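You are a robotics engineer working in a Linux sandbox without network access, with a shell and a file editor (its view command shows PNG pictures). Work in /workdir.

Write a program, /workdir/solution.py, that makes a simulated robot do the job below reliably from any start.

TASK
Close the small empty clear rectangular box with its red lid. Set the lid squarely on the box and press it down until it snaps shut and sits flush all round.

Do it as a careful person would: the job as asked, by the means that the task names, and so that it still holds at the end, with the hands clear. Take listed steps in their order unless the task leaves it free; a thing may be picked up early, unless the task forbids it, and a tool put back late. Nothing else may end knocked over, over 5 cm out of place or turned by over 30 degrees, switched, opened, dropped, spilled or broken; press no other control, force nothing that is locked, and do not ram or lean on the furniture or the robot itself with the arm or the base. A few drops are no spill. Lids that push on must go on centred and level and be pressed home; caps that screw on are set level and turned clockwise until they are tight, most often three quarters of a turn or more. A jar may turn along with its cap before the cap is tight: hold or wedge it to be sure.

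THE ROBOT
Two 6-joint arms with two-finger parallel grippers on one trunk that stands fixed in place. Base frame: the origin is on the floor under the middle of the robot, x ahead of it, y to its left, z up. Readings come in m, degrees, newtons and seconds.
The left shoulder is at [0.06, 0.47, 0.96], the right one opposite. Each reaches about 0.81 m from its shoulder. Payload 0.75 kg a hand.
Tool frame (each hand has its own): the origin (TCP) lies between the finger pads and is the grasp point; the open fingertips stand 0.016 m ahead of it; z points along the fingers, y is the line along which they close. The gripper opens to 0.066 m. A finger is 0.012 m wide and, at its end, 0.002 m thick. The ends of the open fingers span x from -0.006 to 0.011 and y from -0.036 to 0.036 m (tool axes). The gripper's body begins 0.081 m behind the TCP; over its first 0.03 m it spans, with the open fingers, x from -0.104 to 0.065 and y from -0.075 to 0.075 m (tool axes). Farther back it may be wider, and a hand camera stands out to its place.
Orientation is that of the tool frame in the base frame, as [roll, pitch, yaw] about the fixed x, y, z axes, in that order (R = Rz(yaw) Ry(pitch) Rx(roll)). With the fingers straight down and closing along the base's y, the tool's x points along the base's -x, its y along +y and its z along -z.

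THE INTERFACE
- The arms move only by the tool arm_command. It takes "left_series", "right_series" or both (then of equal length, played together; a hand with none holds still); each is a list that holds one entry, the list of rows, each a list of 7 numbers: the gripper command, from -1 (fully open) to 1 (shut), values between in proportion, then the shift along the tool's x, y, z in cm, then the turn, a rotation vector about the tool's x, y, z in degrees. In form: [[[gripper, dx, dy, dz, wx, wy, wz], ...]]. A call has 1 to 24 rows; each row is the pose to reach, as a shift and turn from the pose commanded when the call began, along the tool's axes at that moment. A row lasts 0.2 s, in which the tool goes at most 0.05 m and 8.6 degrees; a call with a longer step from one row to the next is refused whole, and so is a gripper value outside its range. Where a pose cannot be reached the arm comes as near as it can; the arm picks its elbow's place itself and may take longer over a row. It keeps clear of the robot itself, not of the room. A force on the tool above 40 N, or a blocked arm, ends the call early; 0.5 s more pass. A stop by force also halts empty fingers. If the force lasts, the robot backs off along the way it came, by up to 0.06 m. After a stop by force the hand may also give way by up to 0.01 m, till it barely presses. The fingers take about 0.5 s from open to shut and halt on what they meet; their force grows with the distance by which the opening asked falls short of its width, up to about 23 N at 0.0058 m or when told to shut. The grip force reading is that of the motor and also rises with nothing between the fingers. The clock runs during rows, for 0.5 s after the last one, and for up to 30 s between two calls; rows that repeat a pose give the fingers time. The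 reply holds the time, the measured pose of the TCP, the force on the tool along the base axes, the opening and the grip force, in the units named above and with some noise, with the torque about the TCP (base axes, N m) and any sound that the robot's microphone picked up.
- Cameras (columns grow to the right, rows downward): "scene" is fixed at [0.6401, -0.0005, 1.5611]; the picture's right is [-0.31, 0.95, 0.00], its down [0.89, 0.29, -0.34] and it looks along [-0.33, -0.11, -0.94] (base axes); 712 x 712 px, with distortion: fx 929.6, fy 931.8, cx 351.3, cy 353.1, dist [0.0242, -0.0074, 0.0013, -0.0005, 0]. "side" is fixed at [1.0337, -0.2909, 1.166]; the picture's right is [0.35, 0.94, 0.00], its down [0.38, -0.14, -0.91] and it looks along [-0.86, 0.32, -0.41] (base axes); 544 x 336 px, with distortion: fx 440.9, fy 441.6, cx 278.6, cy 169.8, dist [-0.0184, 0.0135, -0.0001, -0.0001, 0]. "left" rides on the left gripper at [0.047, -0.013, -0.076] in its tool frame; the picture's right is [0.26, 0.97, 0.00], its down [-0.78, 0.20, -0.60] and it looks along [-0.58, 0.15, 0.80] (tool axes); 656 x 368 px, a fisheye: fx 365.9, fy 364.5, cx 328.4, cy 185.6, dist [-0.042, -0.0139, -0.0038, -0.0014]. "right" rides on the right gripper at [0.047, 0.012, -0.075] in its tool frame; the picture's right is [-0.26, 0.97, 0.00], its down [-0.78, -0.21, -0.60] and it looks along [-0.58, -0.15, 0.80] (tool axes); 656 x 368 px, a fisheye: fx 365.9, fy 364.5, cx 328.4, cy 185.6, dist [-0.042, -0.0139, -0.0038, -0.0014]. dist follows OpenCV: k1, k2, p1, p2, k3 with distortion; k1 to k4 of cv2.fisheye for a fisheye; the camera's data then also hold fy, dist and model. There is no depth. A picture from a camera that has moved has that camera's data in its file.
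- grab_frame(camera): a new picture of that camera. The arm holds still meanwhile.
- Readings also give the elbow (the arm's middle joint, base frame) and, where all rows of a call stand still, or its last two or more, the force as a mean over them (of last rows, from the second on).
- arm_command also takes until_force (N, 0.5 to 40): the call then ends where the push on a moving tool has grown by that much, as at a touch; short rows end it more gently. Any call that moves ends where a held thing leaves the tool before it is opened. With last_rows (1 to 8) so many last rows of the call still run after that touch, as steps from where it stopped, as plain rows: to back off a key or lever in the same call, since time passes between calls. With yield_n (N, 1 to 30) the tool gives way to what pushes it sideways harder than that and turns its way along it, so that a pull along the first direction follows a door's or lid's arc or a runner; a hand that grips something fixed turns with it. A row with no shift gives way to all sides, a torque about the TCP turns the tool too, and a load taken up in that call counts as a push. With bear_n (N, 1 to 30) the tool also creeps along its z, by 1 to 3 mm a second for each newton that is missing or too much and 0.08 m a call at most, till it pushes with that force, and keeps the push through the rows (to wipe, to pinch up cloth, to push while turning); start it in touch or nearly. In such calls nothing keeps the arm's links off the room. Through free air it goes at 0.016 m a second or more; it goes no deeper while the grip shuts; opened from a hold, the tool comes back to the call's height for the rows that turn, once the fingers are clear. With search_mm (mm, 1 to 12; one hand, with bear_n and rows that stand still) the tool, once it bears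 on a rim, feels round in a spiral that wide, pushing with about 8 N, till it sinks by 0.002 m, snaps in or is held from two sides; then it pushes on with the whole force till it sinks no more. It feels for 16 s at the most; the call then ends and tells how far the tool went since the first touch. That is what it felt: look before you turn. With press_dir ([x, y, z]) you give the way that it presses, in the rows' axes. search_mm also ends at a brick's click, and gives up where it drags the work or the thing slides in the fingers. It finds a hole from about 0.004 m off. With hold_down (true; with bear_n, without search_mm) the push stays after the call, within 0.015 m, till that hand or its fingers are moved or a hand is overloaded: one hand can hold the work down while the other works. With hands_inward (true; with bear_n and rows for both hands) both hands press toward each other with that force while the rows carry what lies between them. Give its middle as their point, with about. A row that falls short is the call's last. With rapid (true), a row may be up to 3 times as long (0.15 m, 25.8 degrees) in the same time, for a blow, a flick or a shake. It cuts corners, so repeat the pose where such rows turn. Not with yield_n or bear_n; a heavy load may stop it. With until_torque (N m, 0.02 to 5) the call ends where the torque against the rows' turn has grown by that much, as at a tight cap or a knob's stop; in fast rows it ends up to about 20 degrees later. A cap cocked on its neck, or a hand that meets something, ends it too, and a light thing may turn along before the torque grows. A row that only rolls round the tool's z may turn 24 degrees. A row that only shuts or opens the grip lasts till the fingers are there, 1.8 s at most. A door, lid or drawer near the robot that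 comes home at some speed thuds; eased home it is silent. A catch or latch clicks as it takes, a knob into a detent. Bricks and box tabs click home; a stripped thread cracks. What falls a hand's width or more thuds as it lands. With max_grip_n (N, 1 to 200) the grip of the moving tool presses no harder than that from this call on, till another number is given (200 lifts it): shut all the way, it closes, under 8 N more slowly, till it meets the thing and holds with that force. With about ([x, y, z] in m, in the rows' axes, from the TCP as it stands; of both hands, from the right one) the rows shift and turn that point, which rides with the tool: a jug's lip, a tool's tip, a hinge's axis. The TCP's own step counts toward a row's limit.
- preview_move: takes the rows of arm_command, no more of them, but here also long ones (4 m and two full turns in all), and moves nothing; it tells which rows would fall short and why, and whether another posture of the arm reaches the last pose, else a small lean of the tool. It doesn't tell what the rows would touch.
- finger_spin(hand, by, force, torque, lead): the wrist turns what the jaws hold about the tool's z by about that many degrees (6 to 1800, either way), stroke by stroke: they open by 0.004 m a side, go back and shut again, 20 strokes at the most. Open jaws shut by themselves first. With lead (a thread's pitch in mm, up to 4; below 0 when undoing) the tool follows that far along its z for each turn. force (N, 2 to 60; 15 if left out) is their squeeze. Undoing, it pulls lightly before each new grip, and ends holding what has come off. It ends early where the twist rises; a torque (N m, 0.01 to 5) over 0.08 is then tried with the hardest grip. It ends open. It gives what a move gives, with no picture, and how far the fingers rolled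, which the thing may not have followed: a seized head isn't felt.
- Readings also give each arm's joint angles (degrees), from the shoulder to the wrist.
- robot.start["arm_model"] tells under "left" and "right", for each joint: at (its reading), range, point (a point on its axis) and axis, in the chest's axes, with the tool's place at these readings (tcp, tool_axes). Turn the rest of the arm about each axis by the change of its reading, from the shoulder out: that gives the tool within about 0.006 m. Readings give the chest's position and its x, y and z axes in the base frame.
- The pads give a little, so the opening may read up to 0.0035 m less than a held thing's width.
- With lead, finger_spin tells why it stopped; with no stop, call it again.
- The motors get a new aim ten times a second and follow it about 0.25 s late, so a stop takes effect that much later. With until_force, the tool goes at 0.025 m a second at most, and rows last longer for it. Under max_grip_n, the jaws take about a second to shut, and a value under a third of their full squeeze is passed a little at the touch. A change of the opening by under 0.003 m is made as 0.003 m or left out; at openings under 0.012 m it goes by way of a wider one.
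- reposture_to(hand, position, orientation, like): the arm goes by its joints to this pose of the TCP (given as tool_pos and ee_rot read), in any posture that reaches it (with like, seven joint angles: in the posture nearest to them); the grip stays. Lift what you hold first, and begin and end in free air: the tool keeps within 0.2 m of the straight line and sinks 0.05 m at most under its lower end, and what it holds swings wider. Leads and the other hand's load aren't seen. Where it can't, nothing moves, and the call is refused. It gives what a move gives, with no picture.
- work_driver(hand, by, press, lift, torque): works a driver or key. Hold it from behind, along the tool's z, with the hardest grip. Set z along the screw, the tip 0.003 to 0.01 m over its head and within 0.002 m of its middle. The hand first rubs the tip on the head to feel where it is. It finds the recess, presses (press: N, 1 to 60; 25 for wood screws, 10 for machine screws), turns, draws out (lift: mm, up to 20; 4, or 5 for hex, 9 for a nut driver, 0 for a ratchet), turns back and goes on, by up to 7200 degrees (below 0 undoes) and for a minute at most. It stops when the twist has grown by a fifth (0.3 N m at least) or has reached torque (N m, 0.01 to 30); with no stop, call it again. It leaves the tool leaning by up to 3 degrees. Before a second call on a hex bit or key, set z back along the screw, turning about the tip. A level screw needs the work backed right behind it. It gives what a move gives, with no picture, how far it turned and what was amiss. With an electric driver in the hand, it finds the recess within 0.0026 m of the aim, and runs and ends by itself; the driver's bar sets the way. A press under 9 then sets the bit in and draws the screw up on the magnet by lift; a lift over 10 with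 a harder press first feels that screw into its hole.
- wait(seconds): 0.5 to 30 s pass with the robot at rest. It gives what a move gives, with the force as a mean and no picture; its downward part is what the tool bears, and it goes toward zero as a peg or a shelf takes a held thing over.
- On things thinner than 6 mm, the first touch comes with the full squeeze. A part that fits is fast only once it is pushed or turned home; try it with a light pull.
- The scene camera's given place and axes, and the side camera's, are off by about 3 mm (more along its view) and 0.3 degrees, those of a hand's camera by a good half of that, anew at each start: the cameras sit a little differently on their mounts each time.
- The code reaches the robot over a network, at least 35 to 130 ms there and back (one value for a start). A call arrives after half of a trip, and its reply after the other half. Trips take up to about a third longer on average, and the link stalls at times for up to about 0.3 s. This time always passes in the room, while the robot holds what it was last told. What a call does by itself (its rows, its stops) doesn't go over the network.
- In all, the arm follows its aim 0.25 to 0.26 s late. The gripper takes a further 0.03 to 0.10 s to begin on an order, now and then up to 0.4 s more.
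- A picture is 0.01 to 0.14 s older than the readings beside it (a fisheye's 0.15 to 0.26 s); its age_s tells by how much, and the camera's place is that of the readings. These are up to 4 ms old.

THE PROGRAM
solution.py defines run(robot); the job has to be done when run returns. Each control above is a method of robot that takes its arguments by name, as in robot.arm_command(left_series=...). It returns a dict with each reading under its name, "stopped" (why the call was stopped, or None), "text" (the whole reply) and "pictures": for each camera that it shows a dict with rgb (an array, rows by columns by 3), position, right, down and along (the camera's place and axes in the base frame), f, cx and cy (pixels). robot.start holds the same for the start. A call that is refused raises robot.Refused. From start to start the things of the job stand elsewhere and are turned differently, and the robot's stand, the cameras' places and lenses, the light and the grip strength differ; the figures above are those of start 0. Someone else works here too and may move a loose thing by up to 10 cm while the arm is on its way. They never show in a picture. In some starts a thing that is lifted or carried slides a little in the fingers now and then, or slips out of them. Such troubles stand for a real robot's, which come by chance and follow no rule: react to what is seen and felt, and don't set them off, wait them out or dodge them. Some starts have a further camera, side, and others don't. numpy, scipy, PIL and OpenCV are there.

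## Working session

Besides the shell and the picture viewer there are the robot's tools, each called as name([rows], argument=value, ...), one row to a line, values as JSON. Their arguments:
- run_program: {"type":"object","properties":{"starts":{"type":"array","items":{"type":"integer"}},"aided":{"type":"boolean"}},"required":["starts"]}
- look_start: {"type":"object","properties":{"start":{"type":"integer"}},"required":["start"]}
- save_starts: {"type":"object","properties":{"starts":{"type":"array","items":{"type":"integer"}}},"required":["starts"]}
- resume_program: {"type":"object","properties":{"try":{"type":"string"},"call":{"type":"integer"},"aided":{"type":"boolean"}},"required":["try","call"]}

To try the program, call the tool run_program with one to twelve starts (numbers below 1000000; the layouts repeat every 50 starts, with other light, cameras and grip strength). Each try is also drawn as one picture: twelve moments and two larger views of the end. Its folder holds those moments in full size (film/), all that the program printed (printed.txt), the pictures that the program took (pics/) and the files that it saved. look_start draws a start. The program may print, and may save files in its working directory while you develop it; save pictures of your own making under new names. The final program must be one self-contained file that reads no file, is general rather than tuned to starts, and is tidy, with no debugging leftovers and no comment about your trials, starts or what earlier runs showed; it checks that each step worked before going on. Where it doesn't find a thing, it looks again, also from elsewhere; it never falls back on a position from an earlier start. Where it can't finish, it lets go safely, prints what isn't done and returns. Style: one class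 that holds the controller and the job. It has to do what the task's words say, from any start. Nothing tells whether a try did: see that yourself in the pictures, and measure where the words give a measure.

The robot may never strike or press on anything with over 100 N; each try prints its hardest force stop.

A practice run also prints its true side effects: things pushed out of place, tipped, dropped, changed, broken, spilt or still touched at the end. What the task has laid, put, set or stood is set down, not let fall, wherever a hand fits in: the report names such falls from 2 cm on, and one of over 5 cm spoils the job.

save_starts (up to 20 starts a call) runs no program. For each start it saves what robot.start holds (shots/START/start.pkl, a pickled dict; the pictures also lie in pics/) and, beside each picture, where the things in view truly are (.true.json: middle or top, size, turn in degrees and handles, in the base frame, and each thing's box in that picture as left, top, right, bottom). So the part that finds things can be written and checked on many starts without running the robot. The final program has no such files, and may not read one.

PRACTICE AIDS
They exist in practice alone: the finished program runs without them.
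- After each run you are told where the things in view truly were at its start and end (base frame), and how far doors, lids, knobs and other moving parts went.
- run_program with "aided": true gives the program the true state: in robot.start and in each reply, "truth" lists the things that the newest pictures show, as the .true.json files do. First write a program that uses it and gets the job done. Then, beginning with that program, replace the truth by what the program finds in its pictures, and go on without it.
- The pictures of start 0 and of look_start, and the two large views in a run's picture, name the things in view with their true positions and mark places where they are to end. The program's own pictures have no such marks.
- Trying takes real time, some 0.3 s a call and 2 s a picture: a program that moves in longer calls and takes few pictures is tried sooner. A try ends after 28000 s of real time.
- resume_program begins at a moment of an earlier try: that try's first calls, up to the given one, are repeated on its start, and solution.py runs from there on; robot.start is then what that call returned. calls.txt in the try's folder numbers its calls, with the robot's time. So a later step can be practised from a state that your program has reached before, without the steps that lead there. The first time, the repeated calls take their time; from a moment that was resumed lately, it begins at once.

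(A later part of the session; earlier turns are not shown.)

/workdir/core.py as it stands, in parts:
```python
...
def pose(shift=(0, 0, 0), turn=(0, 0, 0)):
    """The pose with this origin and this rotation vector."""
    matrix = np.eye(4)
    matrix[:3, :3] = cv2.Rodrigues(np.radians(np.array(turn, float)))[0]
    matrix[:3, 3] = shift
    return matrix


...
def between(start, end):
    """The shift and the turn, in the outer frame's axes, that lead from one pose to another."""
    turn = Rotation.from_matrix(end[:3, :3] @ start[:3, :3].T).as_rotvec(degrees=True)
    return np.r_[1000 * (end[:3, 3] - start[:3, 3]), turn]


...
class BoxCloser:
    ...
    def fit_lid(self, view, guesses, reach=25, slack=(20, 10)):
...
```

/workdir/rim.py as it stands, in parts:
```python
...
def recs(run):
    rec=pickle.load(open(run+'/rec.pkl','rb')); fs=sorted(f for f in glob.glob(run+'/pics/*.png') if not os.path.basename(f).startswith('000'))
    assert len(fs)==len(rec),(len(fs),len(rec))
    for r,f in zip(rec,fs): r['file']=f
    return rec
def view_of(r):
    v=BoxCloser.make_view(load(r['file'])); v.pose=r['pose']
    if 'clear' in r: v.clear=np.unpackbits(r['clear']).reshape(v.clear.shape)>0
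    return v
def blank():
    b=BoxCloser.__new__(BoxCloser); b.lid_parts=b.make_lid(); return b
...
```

```bash
cd /workdir && cat dev.py; cat stub.py; cat edlib.py; cat show.sh; cat part.sh; cat rim.py; cat ol.py; ls; ls runs | tail -30
```

```text
from core import *
import core, pickle, time, traceback
np.set_printoptions(precision=4,suppress=True,linewidth=200)
r1=lambda a:np.round(a,1)
def desc(T): return f"{np.round(T[:3,3],4)} rpy {r1(Rotation.from_matrix(T[:3,:3]).as_euler('xyz',degrees=True))}"
class Proxy:
    def __init__(s,robot): s._r=robot; s.n=0; s.truth=robot.start.get('truth')
    def __getattr__(s,k):
        a=getattr(s._r,k)
        if not callable(a) or k=='Refused': return a
        def f(**kw):
            s.n+=1; r=a(**kw)
            if r.get('truth'): s.truth=r['truth']
            for l in r['text'].split('\n'):
                if k=='arm_command' and not l.startswith(('stops so far','time_s','left_','right_','chest','left joints','right joints')) and l.strip(): print('   !!',s.n,l)
            return r
        return f
class Dev(BoxCloser):
    def __init__(s,robot): s.rec=[]; s.boxfits=[]; super().__init__(Proxy(robot))
    def tr(s):
        o=''
        for t in s.robot.truth or []:
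            if t['name'] in ('lid','sample box'): o+=f" {t['name'][-3:]} {t['centre']} {t['yaw']} t{t['tilt']}"
        return o
    def look(s,cam):
        s.cam=cam; v=super().look(cam); v.name=cam; v.n=s.robot.n
        s.rec.append(dict(n=v.n,fits=[],clear=np.packbits(v.clear),gap=s.reading.get(cam+'_finger_gap'),tools={a.name:s.tool(a) for a in s.arms},read={a.name:s.read_pose(a) for a in s.arms},cam=cam,pose=v.pose,box=s.box,lid=s.lid,truth=s.robot.truth,held={a.name:s.tool(a)@a.held for a in s.arms if a.held is not None},stage=[f.name for f in traceback.extract_stack()[-4:-1]]))
        pickle.dump(s.rec,open('rec.pkl','wb')); return v
    def fit_lid(s,view,guesses,*a,**k):
        f=super().fit_lid(view,guesses,*a,**k); s.rec[-1]['fits'].append((guesses,a,f.pose,f.share)); pickle.dump(s.rec,open('rec.pkl','wb'))
        print(f'  [{view.n}] lid {view.name} share {f.share:.2f}',desc(f.pose),'d',r1(between(guesses[0],f.pose)),s.tr()); return f
    def find_box(s,view):
        b=super().find_box(view); print('  box',None if b is None else desc(b)); return b
    def follow(s,arm,postures,learn=False):
        try: super().follow(arm,postures,learn)
        finally:
            e=between(s.forward(arm,postures[-1])[0],s.read_pose(arm))
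            print(f'    {s.robot.n} {arm.name[0]} err',r1(e),'q',np.round(s.joints(arm)),'F',s.reading[arm.name+'_wrist_force'],'gap',s.reading[arm.name+'_finger_gap'],'lag',np.round(arm.lag[:,:3].T.ravel(),2),s.tr() if not learn else '')
    def calibrate(s,arm,tool):
        super().calibrate(arm,tool); print('     cal',arm.name,r1(arm.offsets),'rest',r1(between(np.eye(4),arm.bias)))
    def plan_pick(s):
        t=time.time(); r=super().plan_pick(); print('  plan',round(r[0],1),*((r[1].name,desc(r[2]),r[3]) if r[1] else ()),round(time.time()-t,1),'s'); return r
    def fit(s,view,guess,outline,edges,*a):
        f=super().fit(view,guess,outline,edges,*a)
        if edges==s.bead_edges and s.cam!='scene': s.boxfits.append(f)
        return f
    def sight_box(s,arm,seat,wide=False):
        s.boxfits=[]; r=super().sight_box(arm,seat,wide); s.rec[-1].update(seat=seat,tool=s.tool(arm),lidheld=s.tool(arm)@arm.held,wide=wide); pickle.dump(s.rec,open('rec.pkl','wb'))
        if s.boxfits:
            f=max(s.boxfits,key=lambda f:f.share); rel=inv(f.pose)@s.tool(arm)@arm.held
            t={t['name']:t for t in s.robot.truth or []}; tr=''
            if 'lid' in t and 'sample box' in t:
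                R=levelled(f.pose,0)[:3,:3]; tr=f"true {r1(1000*R.T@(np.array(t['lid']['centre'])-t['sample box']['centre']-[0,0,0.0305]))} yaw {(t['lid']['yaw']-t['sample box']['yaw']+90)%180-90} tilt {t['lid']['tilt']}"
            print('  BOXFIT',arm.name,'wide' if wide else 'near',f'share {f.share:.2f} d',r1(between(seat,f.pose)),'rel',r1(between(np.eye(4),rel)),tr)
        return r
    def sight_held(s,arm):
        try: return super().sight_held(arm)
        finally:
            g=inv(arm.held); print('  held: tip front',r1(1000*apply(g,s.TIP_FRONT)),'rot',r1(between(s.DOWN,g)[3:]),'gap',s.reading[arm.name+'_finger_gap'])
for name in ('survey','pick','take','carry','hand_over','let_go','put','press','recover','lay_down','find_box_again','deliver','pull_box','take_aside'):
    if hasattr(BoxCloser,name):
        def w(name):
            def f(s,*a,**k):
                print('==',name,'call',s.robot.n,'t',s.reading['time_s'],*[x.name if isinstance(x,SimpleNamespace) else desc(x) if isinstance(x,np.ndarray) and x.shape==(4,4) else x for x in a]); return getattr(BoxCloser,name)(s,*a,**k)
            return f
        setattr(Dev,name,w(name))
import sys, pickle, traceback
sys.path.insert(0,'/workdir')
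def run(robot):
    import dev
    resumed = robot.start['time_s'] > 0
    if resumed and 'arm_model' not in robot.start:
        robot.start['arm_model'] = pickle.load(open('/workdir/shots/17/start.pkl','rb'))['arm_model']
    d = dev.Dev(robot)
    if resumed:
        d.table, d.spot = 0.7163, dev.pose([0.526,-0.1804,0.7263],[0,0,45])
    try: d.run()
    except Exception: print('CRASH', traceback.format_exc())
    print('\n'*3000)
s=open('core.py').read()
def rep(a,b):
    global s
    assert s.count(a)==1,(s.count(a),a); s=s.replace(a,b)
def block(start,end,new):
    global s
    i=s.index(start); j=s.index(end,i); s=s[:i]+new+s[j:]
def save(): open('core.py','w').write(s)
#!/bin/bash
# brief log of runs
for r in "$@"; do echo "#### $r"; grep -E '^==|BOXFIT|Trouble|CRASH|Error|!!|The box|Not done|The lid|plan ' $r/printed.txt | grep -vE '^== (deliver|carry|let_go|pick)' | cut -c1-200; done
#!/bin/bash
grep -v '^$' $1/printed.txt | sed -e 's/lag \[[^]]*\]//' -e 's/gap 0.0[0-9]* //' | awk -v a="$2" -v b="$3" '$0~a{p=1} p{print} $0~b{if(p)exit}' | cut -c1-${4:-220}
from core import *
import pickle,json,glob,os
from PIL import Image
np.set_printoptions(precision=2,suppress=True,linewidth=200)
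def load(f):
    p=json.load(open(f[:-4]+'.json')); p['rgb']=np.array(Image.open(f).convert('RGB')); return p
def recs(run):
    rec=pickle.load(open(run+'/rec.pkl','rb')); fs=sorted(f for f in glob.glob(run+'/pics/*.png') if not os.path.basename(f).startswith('000'))
    assert len(fs)==len(rec),(len(fs),len(rec))
    for r,f in zip(rec,fs): r['file']=f
    return rec
def view_of(r):
    v=BoxCloser.make_view(load(r['file'])); v.pose=r['pose']
    if 'clear' in r: v.clear=np.unpackbits(r['clear']).reshape(v.clear.shape)>0
    return v
def blank():
    b=BoxCloser.__new__(BoxCloser); b.lid_parts=b.make_lid(); return b
if __name__=='__main__':
    b=blank(); rec=recs('runs/013_start3'); o=[]
    for r in rec:
        if r['n'] in (43,48,51):
            v=view_of(r); box=r['box']
            if r['n']==43: box=raised(box,-0.022)@pose((0,0,0))
            def outline(eye):
                P,out=ring(*b.RIM,0.0045,0.002); N=unit(np.cross(np.cross([0,0,1],out),P-eye)); outline.N=N; return P,N
            def edges(view,read,offsets,scale):
                half=(2.5+2.5*abs(outline.N[:,2]))[:,None]*scale[:,None]
                ims=[(read(view.blue,offsets+s*(half-1.5)),read(view.blue,offsets+s*(half+1.5))) for s in (1,-1)]
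                falls=[a-c for a,c in ims]
                off,best=b.peak(np.sqrt(np.prod(np.clip(falls,0,0.3)+0.01,0)),offsets)
                return off,best>0.03
            f=b.fit(v,box,outline,edges,(30,20,12,8,5,3),(10,3))
            print(r['n'],between(box,f.pose),f.share)
            im=cv2.resize(np.clip(v.rgb[0:170,170:490,::-1],0,255).astype(np.uint8),None,fx=3,fy=3,interpolation=cv2.INTER_CUBIC)
            P,N=outline(apply(inv(f.pose),v.pose[:3,3]))
            for s in (1,-1):
                for p in b.project(v,apply(f.pose,P+s*N*(0.0025+0.0025*abs(N[:,2:])))):
                    cv2.circle(im,tuple(np.round((p-[170,0]+0.5)*3-0.5).astype(int)),1,(0,0,255),-1)
            o.append(im)
    cv2.imwrite('v/a.png',np.vstack(o))
"""overlay lid refits: ol.py run n..."""
from rim import *
import sys
class B(BoxCloser):
    def __init__(s): s.lid_parts=s.make_lid()
    def red_edges(s,view,read,offsets,scale,normals):
        o,f=super().red_edges(view,read,offsets,scale,normals); s.o,s.f=o,f; return o,f
def guess(r,v):
    if 'sight_held' in r['stage']: return r['held'][r['cam']]
    return min([r['lid'],r['lid']@BoxCloser.ABOUT_FACE],key=lambda l:norm(apply(l,(-0.085,0,0))-v.pose[:3,3]))
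if __name__=='__main__':
  o=[]; b=B()
  for a in sys.argv[1:]:
    run,ns=a.split(':'); ns=[int(x) for x in ns.split(',')]
    for r in recs('runs/'+run):
        if r['n'] in ns:
            v=view_of(r); g=guess(r,v); f=b.fit_lid(v,[g],*((5,(1.5,1.5)) if 'sight_held' in r['stage'] else ()))
            print(run,r['n'],round(f.share,2),between(g,f.pose))
            K=2; x0,x1,y0,y1=190,520,40,368; ims=[]
            for src in (255*(np.clip(v.rgb[...,::-1],0,255)/255)**0.6,cv2.cvtColor(np.clip(v.red*500,0,255).astype(np.uint8),cv2.COLOR_GRAY2BGR)):
                im=cv2.resize(src[y0:y1,x0:x1].astype(np.uint8),None,fx=K,fy=K,interpolation=cv2.INTER_CUBIC)
                P=b.project(v,apply(f.pose,b.lid_outline(apply(inv(f.pose),v.pose[:3,3]))[0]))
                for k,p in enumerate(P):
                    k=min(k,len(b.f)-1); c=(0,255,0) if b.f[k] and abs(b.o[k])<1 else (0,255,255) if b.f[k] else (255,0,0)
                    cv2.circle(im,tuple(np.round((p-[x0,y0]+0.5)*K-0.5).astype(int)),1,c,-1)
                ims.append(im)
            o.append(np.vstack(ims))
  cv2.imwrite('v/a.png',np.hstack(o))
__pycache__
box.py
core.py
core_v1.py
core_v2.py
core_v3.py
core_v4.py
crop.py
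ctl.py
dev.py
ed1.py
ed10.py
ed11.py
ed12.py
ed2.py
ed3.py
ed4.py
ed5.py
ed6.py
ed7.py
ed8.py
ed9.py
edlib.py
eye.py
lib.py
mont.py
ob.py
ol.py
ov.py
part.sh
pics
rim.py
runs
shots
show.sh
solution.py
solution_v0.py
start0
stub.py
summ.py
t1.py
t10.py
t11.py
t12.py
t2.py
t20.py
t21.py
t22.py
t23.py
t24.py
t25.py
t26.py
t3.py
t30.py
t31.py
t32.py
t33.py
t34.py
t4.py
t5.py
t6.py
t7.py
t8.py
t9.py
v
vis.py
x1.py
x2.py
024_start17
024_start19
024_start25
024_start28
024_start7
025_start17
026_start101
026_start105
026_start108
026_start110
026_start114
026_start115
026_start117
026_start118
026_start120
026_start122
026_start127
026_start128
027_start153
027_start156
027_start157
027_start159
027_start164
027_start165
027_start169
027_start172
027_start173
027_start174
027_start176
027_start177
```

```bash
cd /workdir && cp core.py core_v5.py && cat t31.py && cat > t40.py <<'EOF'
"""sight_carried fits on recorded runs"""
from rim import *
import sys
b=blank()
for run in sorted(glob.glob('runs/02[4-7]_*')):
    try: rec=recs(run)
    except Exception as e: print(run,'skip'); continue
    for r in rec:
        if 'sight_carried' in r['stage']:
            v=view_of(r); lid=r['fits'][0][0][4] if False else r['fits'][0][0][0]
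            old=r['fits'][0]
            fits=[b.fit_lid(v,[lid@pose((x,y,0))],25,(15,15,4,1,1,4)) for x,y in itertools.product((0,-0.03,0.03),repeat=2)]
            f=max(fits,key=lambda f:f.share)
            ok=[g for g in fits if g.share>0.35 and np.all(abs(between(lid,g.pose)[2:5])<(20,6,6))]
            g=max(ok,key=lambda f:f.share,default=None)
            t={t['name']:t for t in r['truth'] or []}
            print(run[5:],r['n'],'old %.2f'%old[3],between(lid,old[2]).round(0),'new %.2f'%f.share,between(lid,f.pose).round(0),'' if g is f else ('NONE' if g is None else 'ALT %.2f %s'%(g.share,between(lid,g.pose).round(0))),flush=True)
EOF
time python3 t40.py
```

```text
from dev import *; from t5 import things
import sys,os,json
from multiprocessing import Pool
class R:
    Refused=Exception
    def __init__(s,d): s.start=d
class B(BoxCloser):
    def fit(s,*a): s.last=super().fit(*a); return s.last
    def search(s,*a): r=super().search(*a); s.score=r[0][0]; return r
def one(s):
    cv2.setNumThreads(1)
    d=pickle.load(open(f'shots/{s}/start.pkl','rb')); b=B(R(d)); th=things(s%50)
    L=pose([*th['lid']['centre'][:2],0.73],[0,0,th['lid']['yaw']]); Bx=pose([*th['sample box']['centre'][:2],0.772],[0,0,th['sample box']['yaw']])
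    def e(T,X):
        if X is None: return 'None'
        return str(r1(min((between(T@f,X) for f in (np.eye(4),b.ABOUT_FACE)),key=lambda e:abs(e[5]))))
    o=f'{s:3d}'
    for cam in sys.argv[1].split(','):
        v=b.make_view(d['pictures'][cam]); b.table=None; lid=b.find_lid(v); o+=f' {cam} lid {b.last.share:.2f} {e(L,lid)}'
        b.table=0.72 if lid is None or b.last.share<0.9 else lid[2,3]-0.01; box=b.find_box(v); o+=f' box {b.score:.2f} {b.last.share:.2f} {e(Bx,box)}'
    return o
if __name__=='__main__':
    S=[int(x) for x in sys.argv[2:]] or sorted(int(x) for x in os.listdir('shots'))
    with Pool(2) as p:
        for o in p.imap(one,S): print(o,flush=True)
024_start14 48 old 0.77 [-1. -2. -3.  2.  3. -0.] new 0.78 [-0. -2. -2.  1.  1. -0.] 
024_start14 78 old 0.91 [ 1. -1.  8.  0. -0.  1.] new 0.91 [ 1. -1.  6.  0.  0.  1.] 
024_start19 52 old 0.78 [-1.  2.  5. -2. -3. -0.] new 0.78 [-1.  3.  4. -1. -1.  0.] 
024_start19 81 old 0.90 [ 1. -1.  5.  1. -2.  1.] new 0.89 [ 1. -1.  6.  1. -1.  0.] 
024_start19 118 old 0.75 [-1. -2.  2.  0. -1. -0.] new 0.74 [-1. -2.  1.  0. -1. -1.] 
024_start25 29 old 0.77 [-1. -4. -2. -3.  3.  0.] new 0.73 [-2. -4.  1. -0.  0.  0.] 
024_start28 25 old 0.97 [-2.  4.  5.  1. -1.  1.] new 0.98 [-1.  3.  3.  0. -1.  1.] 
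024_start28 55 old 0.58 [-1.  4.  5. -0. -1. -0.] new 0.57 [-1.  4.  4.  0. -1.  0.] 
024_start7 30 old 0.73 [-5. -2.  9.  1.  0. -1.] new 0.73 [-5. -2.  8.  0. -0. -1.] 
025_start17 33 old 0.77 [ 5.  2. -0. -2. -2. -3.] new 0.77 [ 5.  2. -1. -1. -1. -3.] 
025_start17 63 old 0.91 [-3.  3.  8. -2. -3.  1.] new 0.91 [-4.  3.  6. -1. -2.  1.] 
026_start101 25 old 0.93 [ 2. -4.  5.  2. -1. -0.] new 0.92 [ 2. -4.  4.  1. -1. -0.] 
026_start105 25 old 0.98 [-3.  2.  7.  1. -3. -1.] new 0.98 [-3.  3.  5.  0. -2. -1.] 
026_start108 27 old 0.85 [-5.  0.  7. -1.  1.  0.] new 0.85 [-5.  0.  6. -1.  0.  0.] 
026_start108 55 old 0.83 [ 6.  1.  6. -1.  1.  0.] new 0.83 [ 6.  1.  6. -0.  0.  0.] 
026_start110 29 old 0.80 [-4.  3.  2.  0. -1.  0.] new 0.80 [-4.  3.  2.  0. -0.  0.] 
026_start115 29 old 0.72 [ 3. -2. 10. -0. -1.  1.] new 0.71 [ 2. -1.  7.  0. -1.  1.] 
026_start115 62 old 0.98 [ 1.  1.  4.  0. -1. -0.] new 0.98 [ 1.  1.  2.  0. -1. -0.] 
026_start115 101 old 0.89 [ 2.  3. -9.  1.  5.  1.] new 0.88 [ 3. -0. -1.  0.  3.  0.] 
026_start117 26 old 0.57 [ 5.  2. -2.  0. -1.  0.] new 0.57 [ 5.  2. -2. -0. -0.  0.] 
026_start117 52 old 0.97 [-1.  3. -1.  2.  0.  1.] new 0.96 [-1.  2. -0.  2.  0.  1.] 
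026_start118 27 old 0.84 [-7.  1. 11.  1.  2.  1.] new 0.86 [-6.  1.  9.  1.  1.  1.] 
026_start118 56 old 0.83 [ 7. -1. 11. -0. -0. -0.] new 0.83 [ 7. -1. 11. -0. -0. -0.] 
026_start120 25 old 0.79 [ 0.  2. 13. -2.  1.  1.] new 0.78 [ 0.  2. 13. -1. -0.  1.] 
026_start120 53 old 0.95 [ 4. -0.  6.  1. -1. -0.] new 0.95 [ 4. -0.  4.  0. -1. -0.] 
026_start122 69 old 0.92 [ 4. -0. -9.  0. -1. -1.] new 0.92 [ 4. -0. -9.  0. -1. -1.] 
026_start122 103 old 0.98 [-4. -7.  8.  0. -1. -2.] new 0.99 [-5. -7.  7.  0. -1. -2.] 
026_start127 32 old 0.86 [-2.  4.  1.  2.  2. -1.] new 0.87 [-2.  4.  1.  1.  1. -1.] 
026_start128 27 old 0.79 [ 1.  3.  8.  1. -4. -0.] new 0.79 [ 0.  2.  8.  0. -1.  0.] 
026_start128 59 old 0.86 [-0.  1.  6.  3. -0. -1.] new 0.86 [-0.  1.  6.  2.  0. -1.] 
027_start153 26 old 0.97 [ 7. -5. -6. -1. -1. -1.] new 0.95 [ 6. -4. -3. -1. -0. -0.] 
027_start153 53 old 0.86 [-4.  2.  2. -1. -2. -0.] new 0.84 [-4.  3.  3. -0. -0.  0.] 
027_start156 25 old 0.89 [-5.  1. -0.  1.  0.  0.] new 0.89 [-5.  1. -1.  0.  0.  0.] 
027_start156 54 old 0.65 [ 0. -5.  9. -0. -0. -0.] new 0.65 [ 3. -6.  4.  0. -1.  0.] 
027_start157 30 old 0.81 [-7. -1. 12.  2.  3.  1.] new 0.81 [-6. -1. 11.  1.  1.  0.] 
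027_start159 31 old 0.78 [-5.  3.  2. -4.  3. -0.] new 0.74 [-4.  4. -2.  0.  0. -0.] 
027_start164 37 old 0.89 [-1.  0.  4.  0.  0.  0.] new 0.89 [-1.  0.  3.  0.  0.  0.] 
027_start164 64 old 0.63 [-0.  1. -4.  1. -0.  1.] new 0.63 [-1.  1. -3.  0.  0.  1.] 
027_start165 27 old 0.81 [ 3.  3. 10. -2.  1.  2.] new 0.81 [3. 3. 8. 1. 0. 2.] 
027_start165 57 old 0.67 [  1.   9. -54.   2.  10.  -1.] new 0.81 [ 4.  5. -0. -0. -1. -0.] 
027_start165 69 old 0.76 [1. 0. 6. 0. 8. 1.] new 0.76 [ 2. -0. 15.  1.  2.  1.] 
027_start165 105 old 0.71 [ 6.  4. -8.  3.  4.  1.] new 0.81 [ 6.  3. -4.  1.  1.  1.] 
027_start169 26 old 0.81 [ 1.  1.  4. -0. -2. -1.] new 0.81 [ 1.  1.  3. -0. -1. -1.] 
027_start169 51 old 0.98 [-3.  2. -6. -1. -1.  0.] new 0.92 [-3.  2. -5. -1. -1.  0.] 
027_start172 50 old 0.88 [ 30. -13.   1.   3.  -6.  -3.] new 0.86 [ 28. -13.  -6.   1.  -3.  -2.] 
027_start172 79 old 0.97 [  2. -23.  42.   2.  -6.  -6.] new 0.93 [ -2. -23.  26.   1.  -3.  -6.] ALT 0.78 [ -5. -23.  19.   1.  -2.  -7.]
027_start172 115 old 0.99 [ 0. -0.  1.  0.  1.  0.] new 0.99 [ 0. -0.  2.  0.  1.  0.] 
027_start172 127 old 0.99 [-1.  1. -4.  1.  1. -0.] new 0.98 [-0.  1. -2.  0.  1. -0.] 
027_start172 140 old 0.99 [-0. -0. -2.  0.  0. -0.] new 0.98 [-1. -0. -3.  0.  1. -0.] 
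027_start173 26 old 0.79 [ 0.  0.  4.  2. -1.  0.] new 0.75 [ 0.  0.  4.  1. -0.  0.] 
027_start174 30 old 0.77 [-1.  4.  7.  1. -0. -0.] new 0.77 [-1.  4.  7.  0. -0. -0.] 
027_start176 28 old 0.95 [ 0.  1. -0. -2.  1. -1.] new 0.96 [ 0.  1.  1. -1.  0. -0.] 
027_start177 27 old 0.77 [ 4.  2.  4.  2. -1. -1.] new 0.78 [ 4.  2.  4.  1. -0. -1.] 
real	0m12.365s
user	0m12.001s
sys	0m0.216s
```

```bash
cd /workdir && grep -h BOXFIT runs/02[4-7]_*/printed.txt | awk '{print $3,$5}' | sort | uniq -c | awk '{printf "%s:%s(%s) ",$2,$3,$1}'; echo; for r in runs/02[4-7]_*; do echo $r $(grep -c '== find_box_again' $r/printed.txt) $(grep -c 'Trouble' $r/printed.txt) $(grep -E 'BOXFIT' $r/printed.txt | awk '{printf "%s ",$5}'); done
```

```text
near:0.09(1) near:0.20(1) near:0.81(2) near:0.82(1) near:0.85(2) near:0.86(1) near:0.87(4) near:0.88(1) near:0.90(3) near:0.92(2) near:0.93(7) near:0.95(3) near:0.97(2) near:0.98(1) near:1.00(2) wide:0.34(1) wide:0.35(1) wide:0.43(1) wide:0.44(1) wide:0.55(1) wide:0.82(1) wide:0.84(1) wide:0.85(1) wide:0.88(1) wide:0.90(1) wide:0.91(1) wide:0.92(2) wide:0.93(1) wide:0.94(3) wide:0.95(6) wide:0.96(3) wide:0.97(4) wide:0.98(2) wide:1.00(4) 
runs/024_start14 0 0 0.95 0.93
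runs/024_start17 0 11
runs/024_start19 0 1 0.95 0.82 1.00 0.85
runs/024_start25 0 0 0.98 0.95
runs/024_start28 0 0 0.88 0.90
runs/024_start7 0 0 0.92 0.97
runs/025_start17 0 1 0.95 0.93
runs/026_start101 0 0 0.92 0.90
runs/026_start105 0 0 0.95 0.93
runs/026_start108 0 0 0.94 0.93
runs/026_start110 0 0 0.97 0.90
runs/026_start114 0 11
runs/026_start115 0 0 0.85 0.87 0.94 0.92
runs/026_start117 0 0 0.93 0.93
runs/026_start118 0 0 0.84 0.81
runs/026_start120 0 0 0.97 0.92
runs/026_start122 0 2 0.82 0.87
runs/026_start127 0 1 0.95 0.81
runs/026_start128 0 0 0.96 1.00
runs/027_start153 0 0 0.91 0.87
runs/027_start156 0 0 1.00 0.98
runs/027_start157 0 0 0.95 0.93
runs/027_start159 0 0 0.96 0.97
runs/027_start164 0 0 1.00 1.00
runs/027_start165 1 0 0.44 0.34 0.09 0.98 0.93
runs/027_start169 0 0 0.97 0.87
runs/027_start172 4 11 0.90 0.88 0.35 0.43 0.55 0.20
runs/027_start173 0 1 0.94 0.95
runs/027_start174 0 0 0.97 0.85
runs/027_start176 0 0 1.00 0.95
runs/027_start177 0 0 0.96 0.86
```

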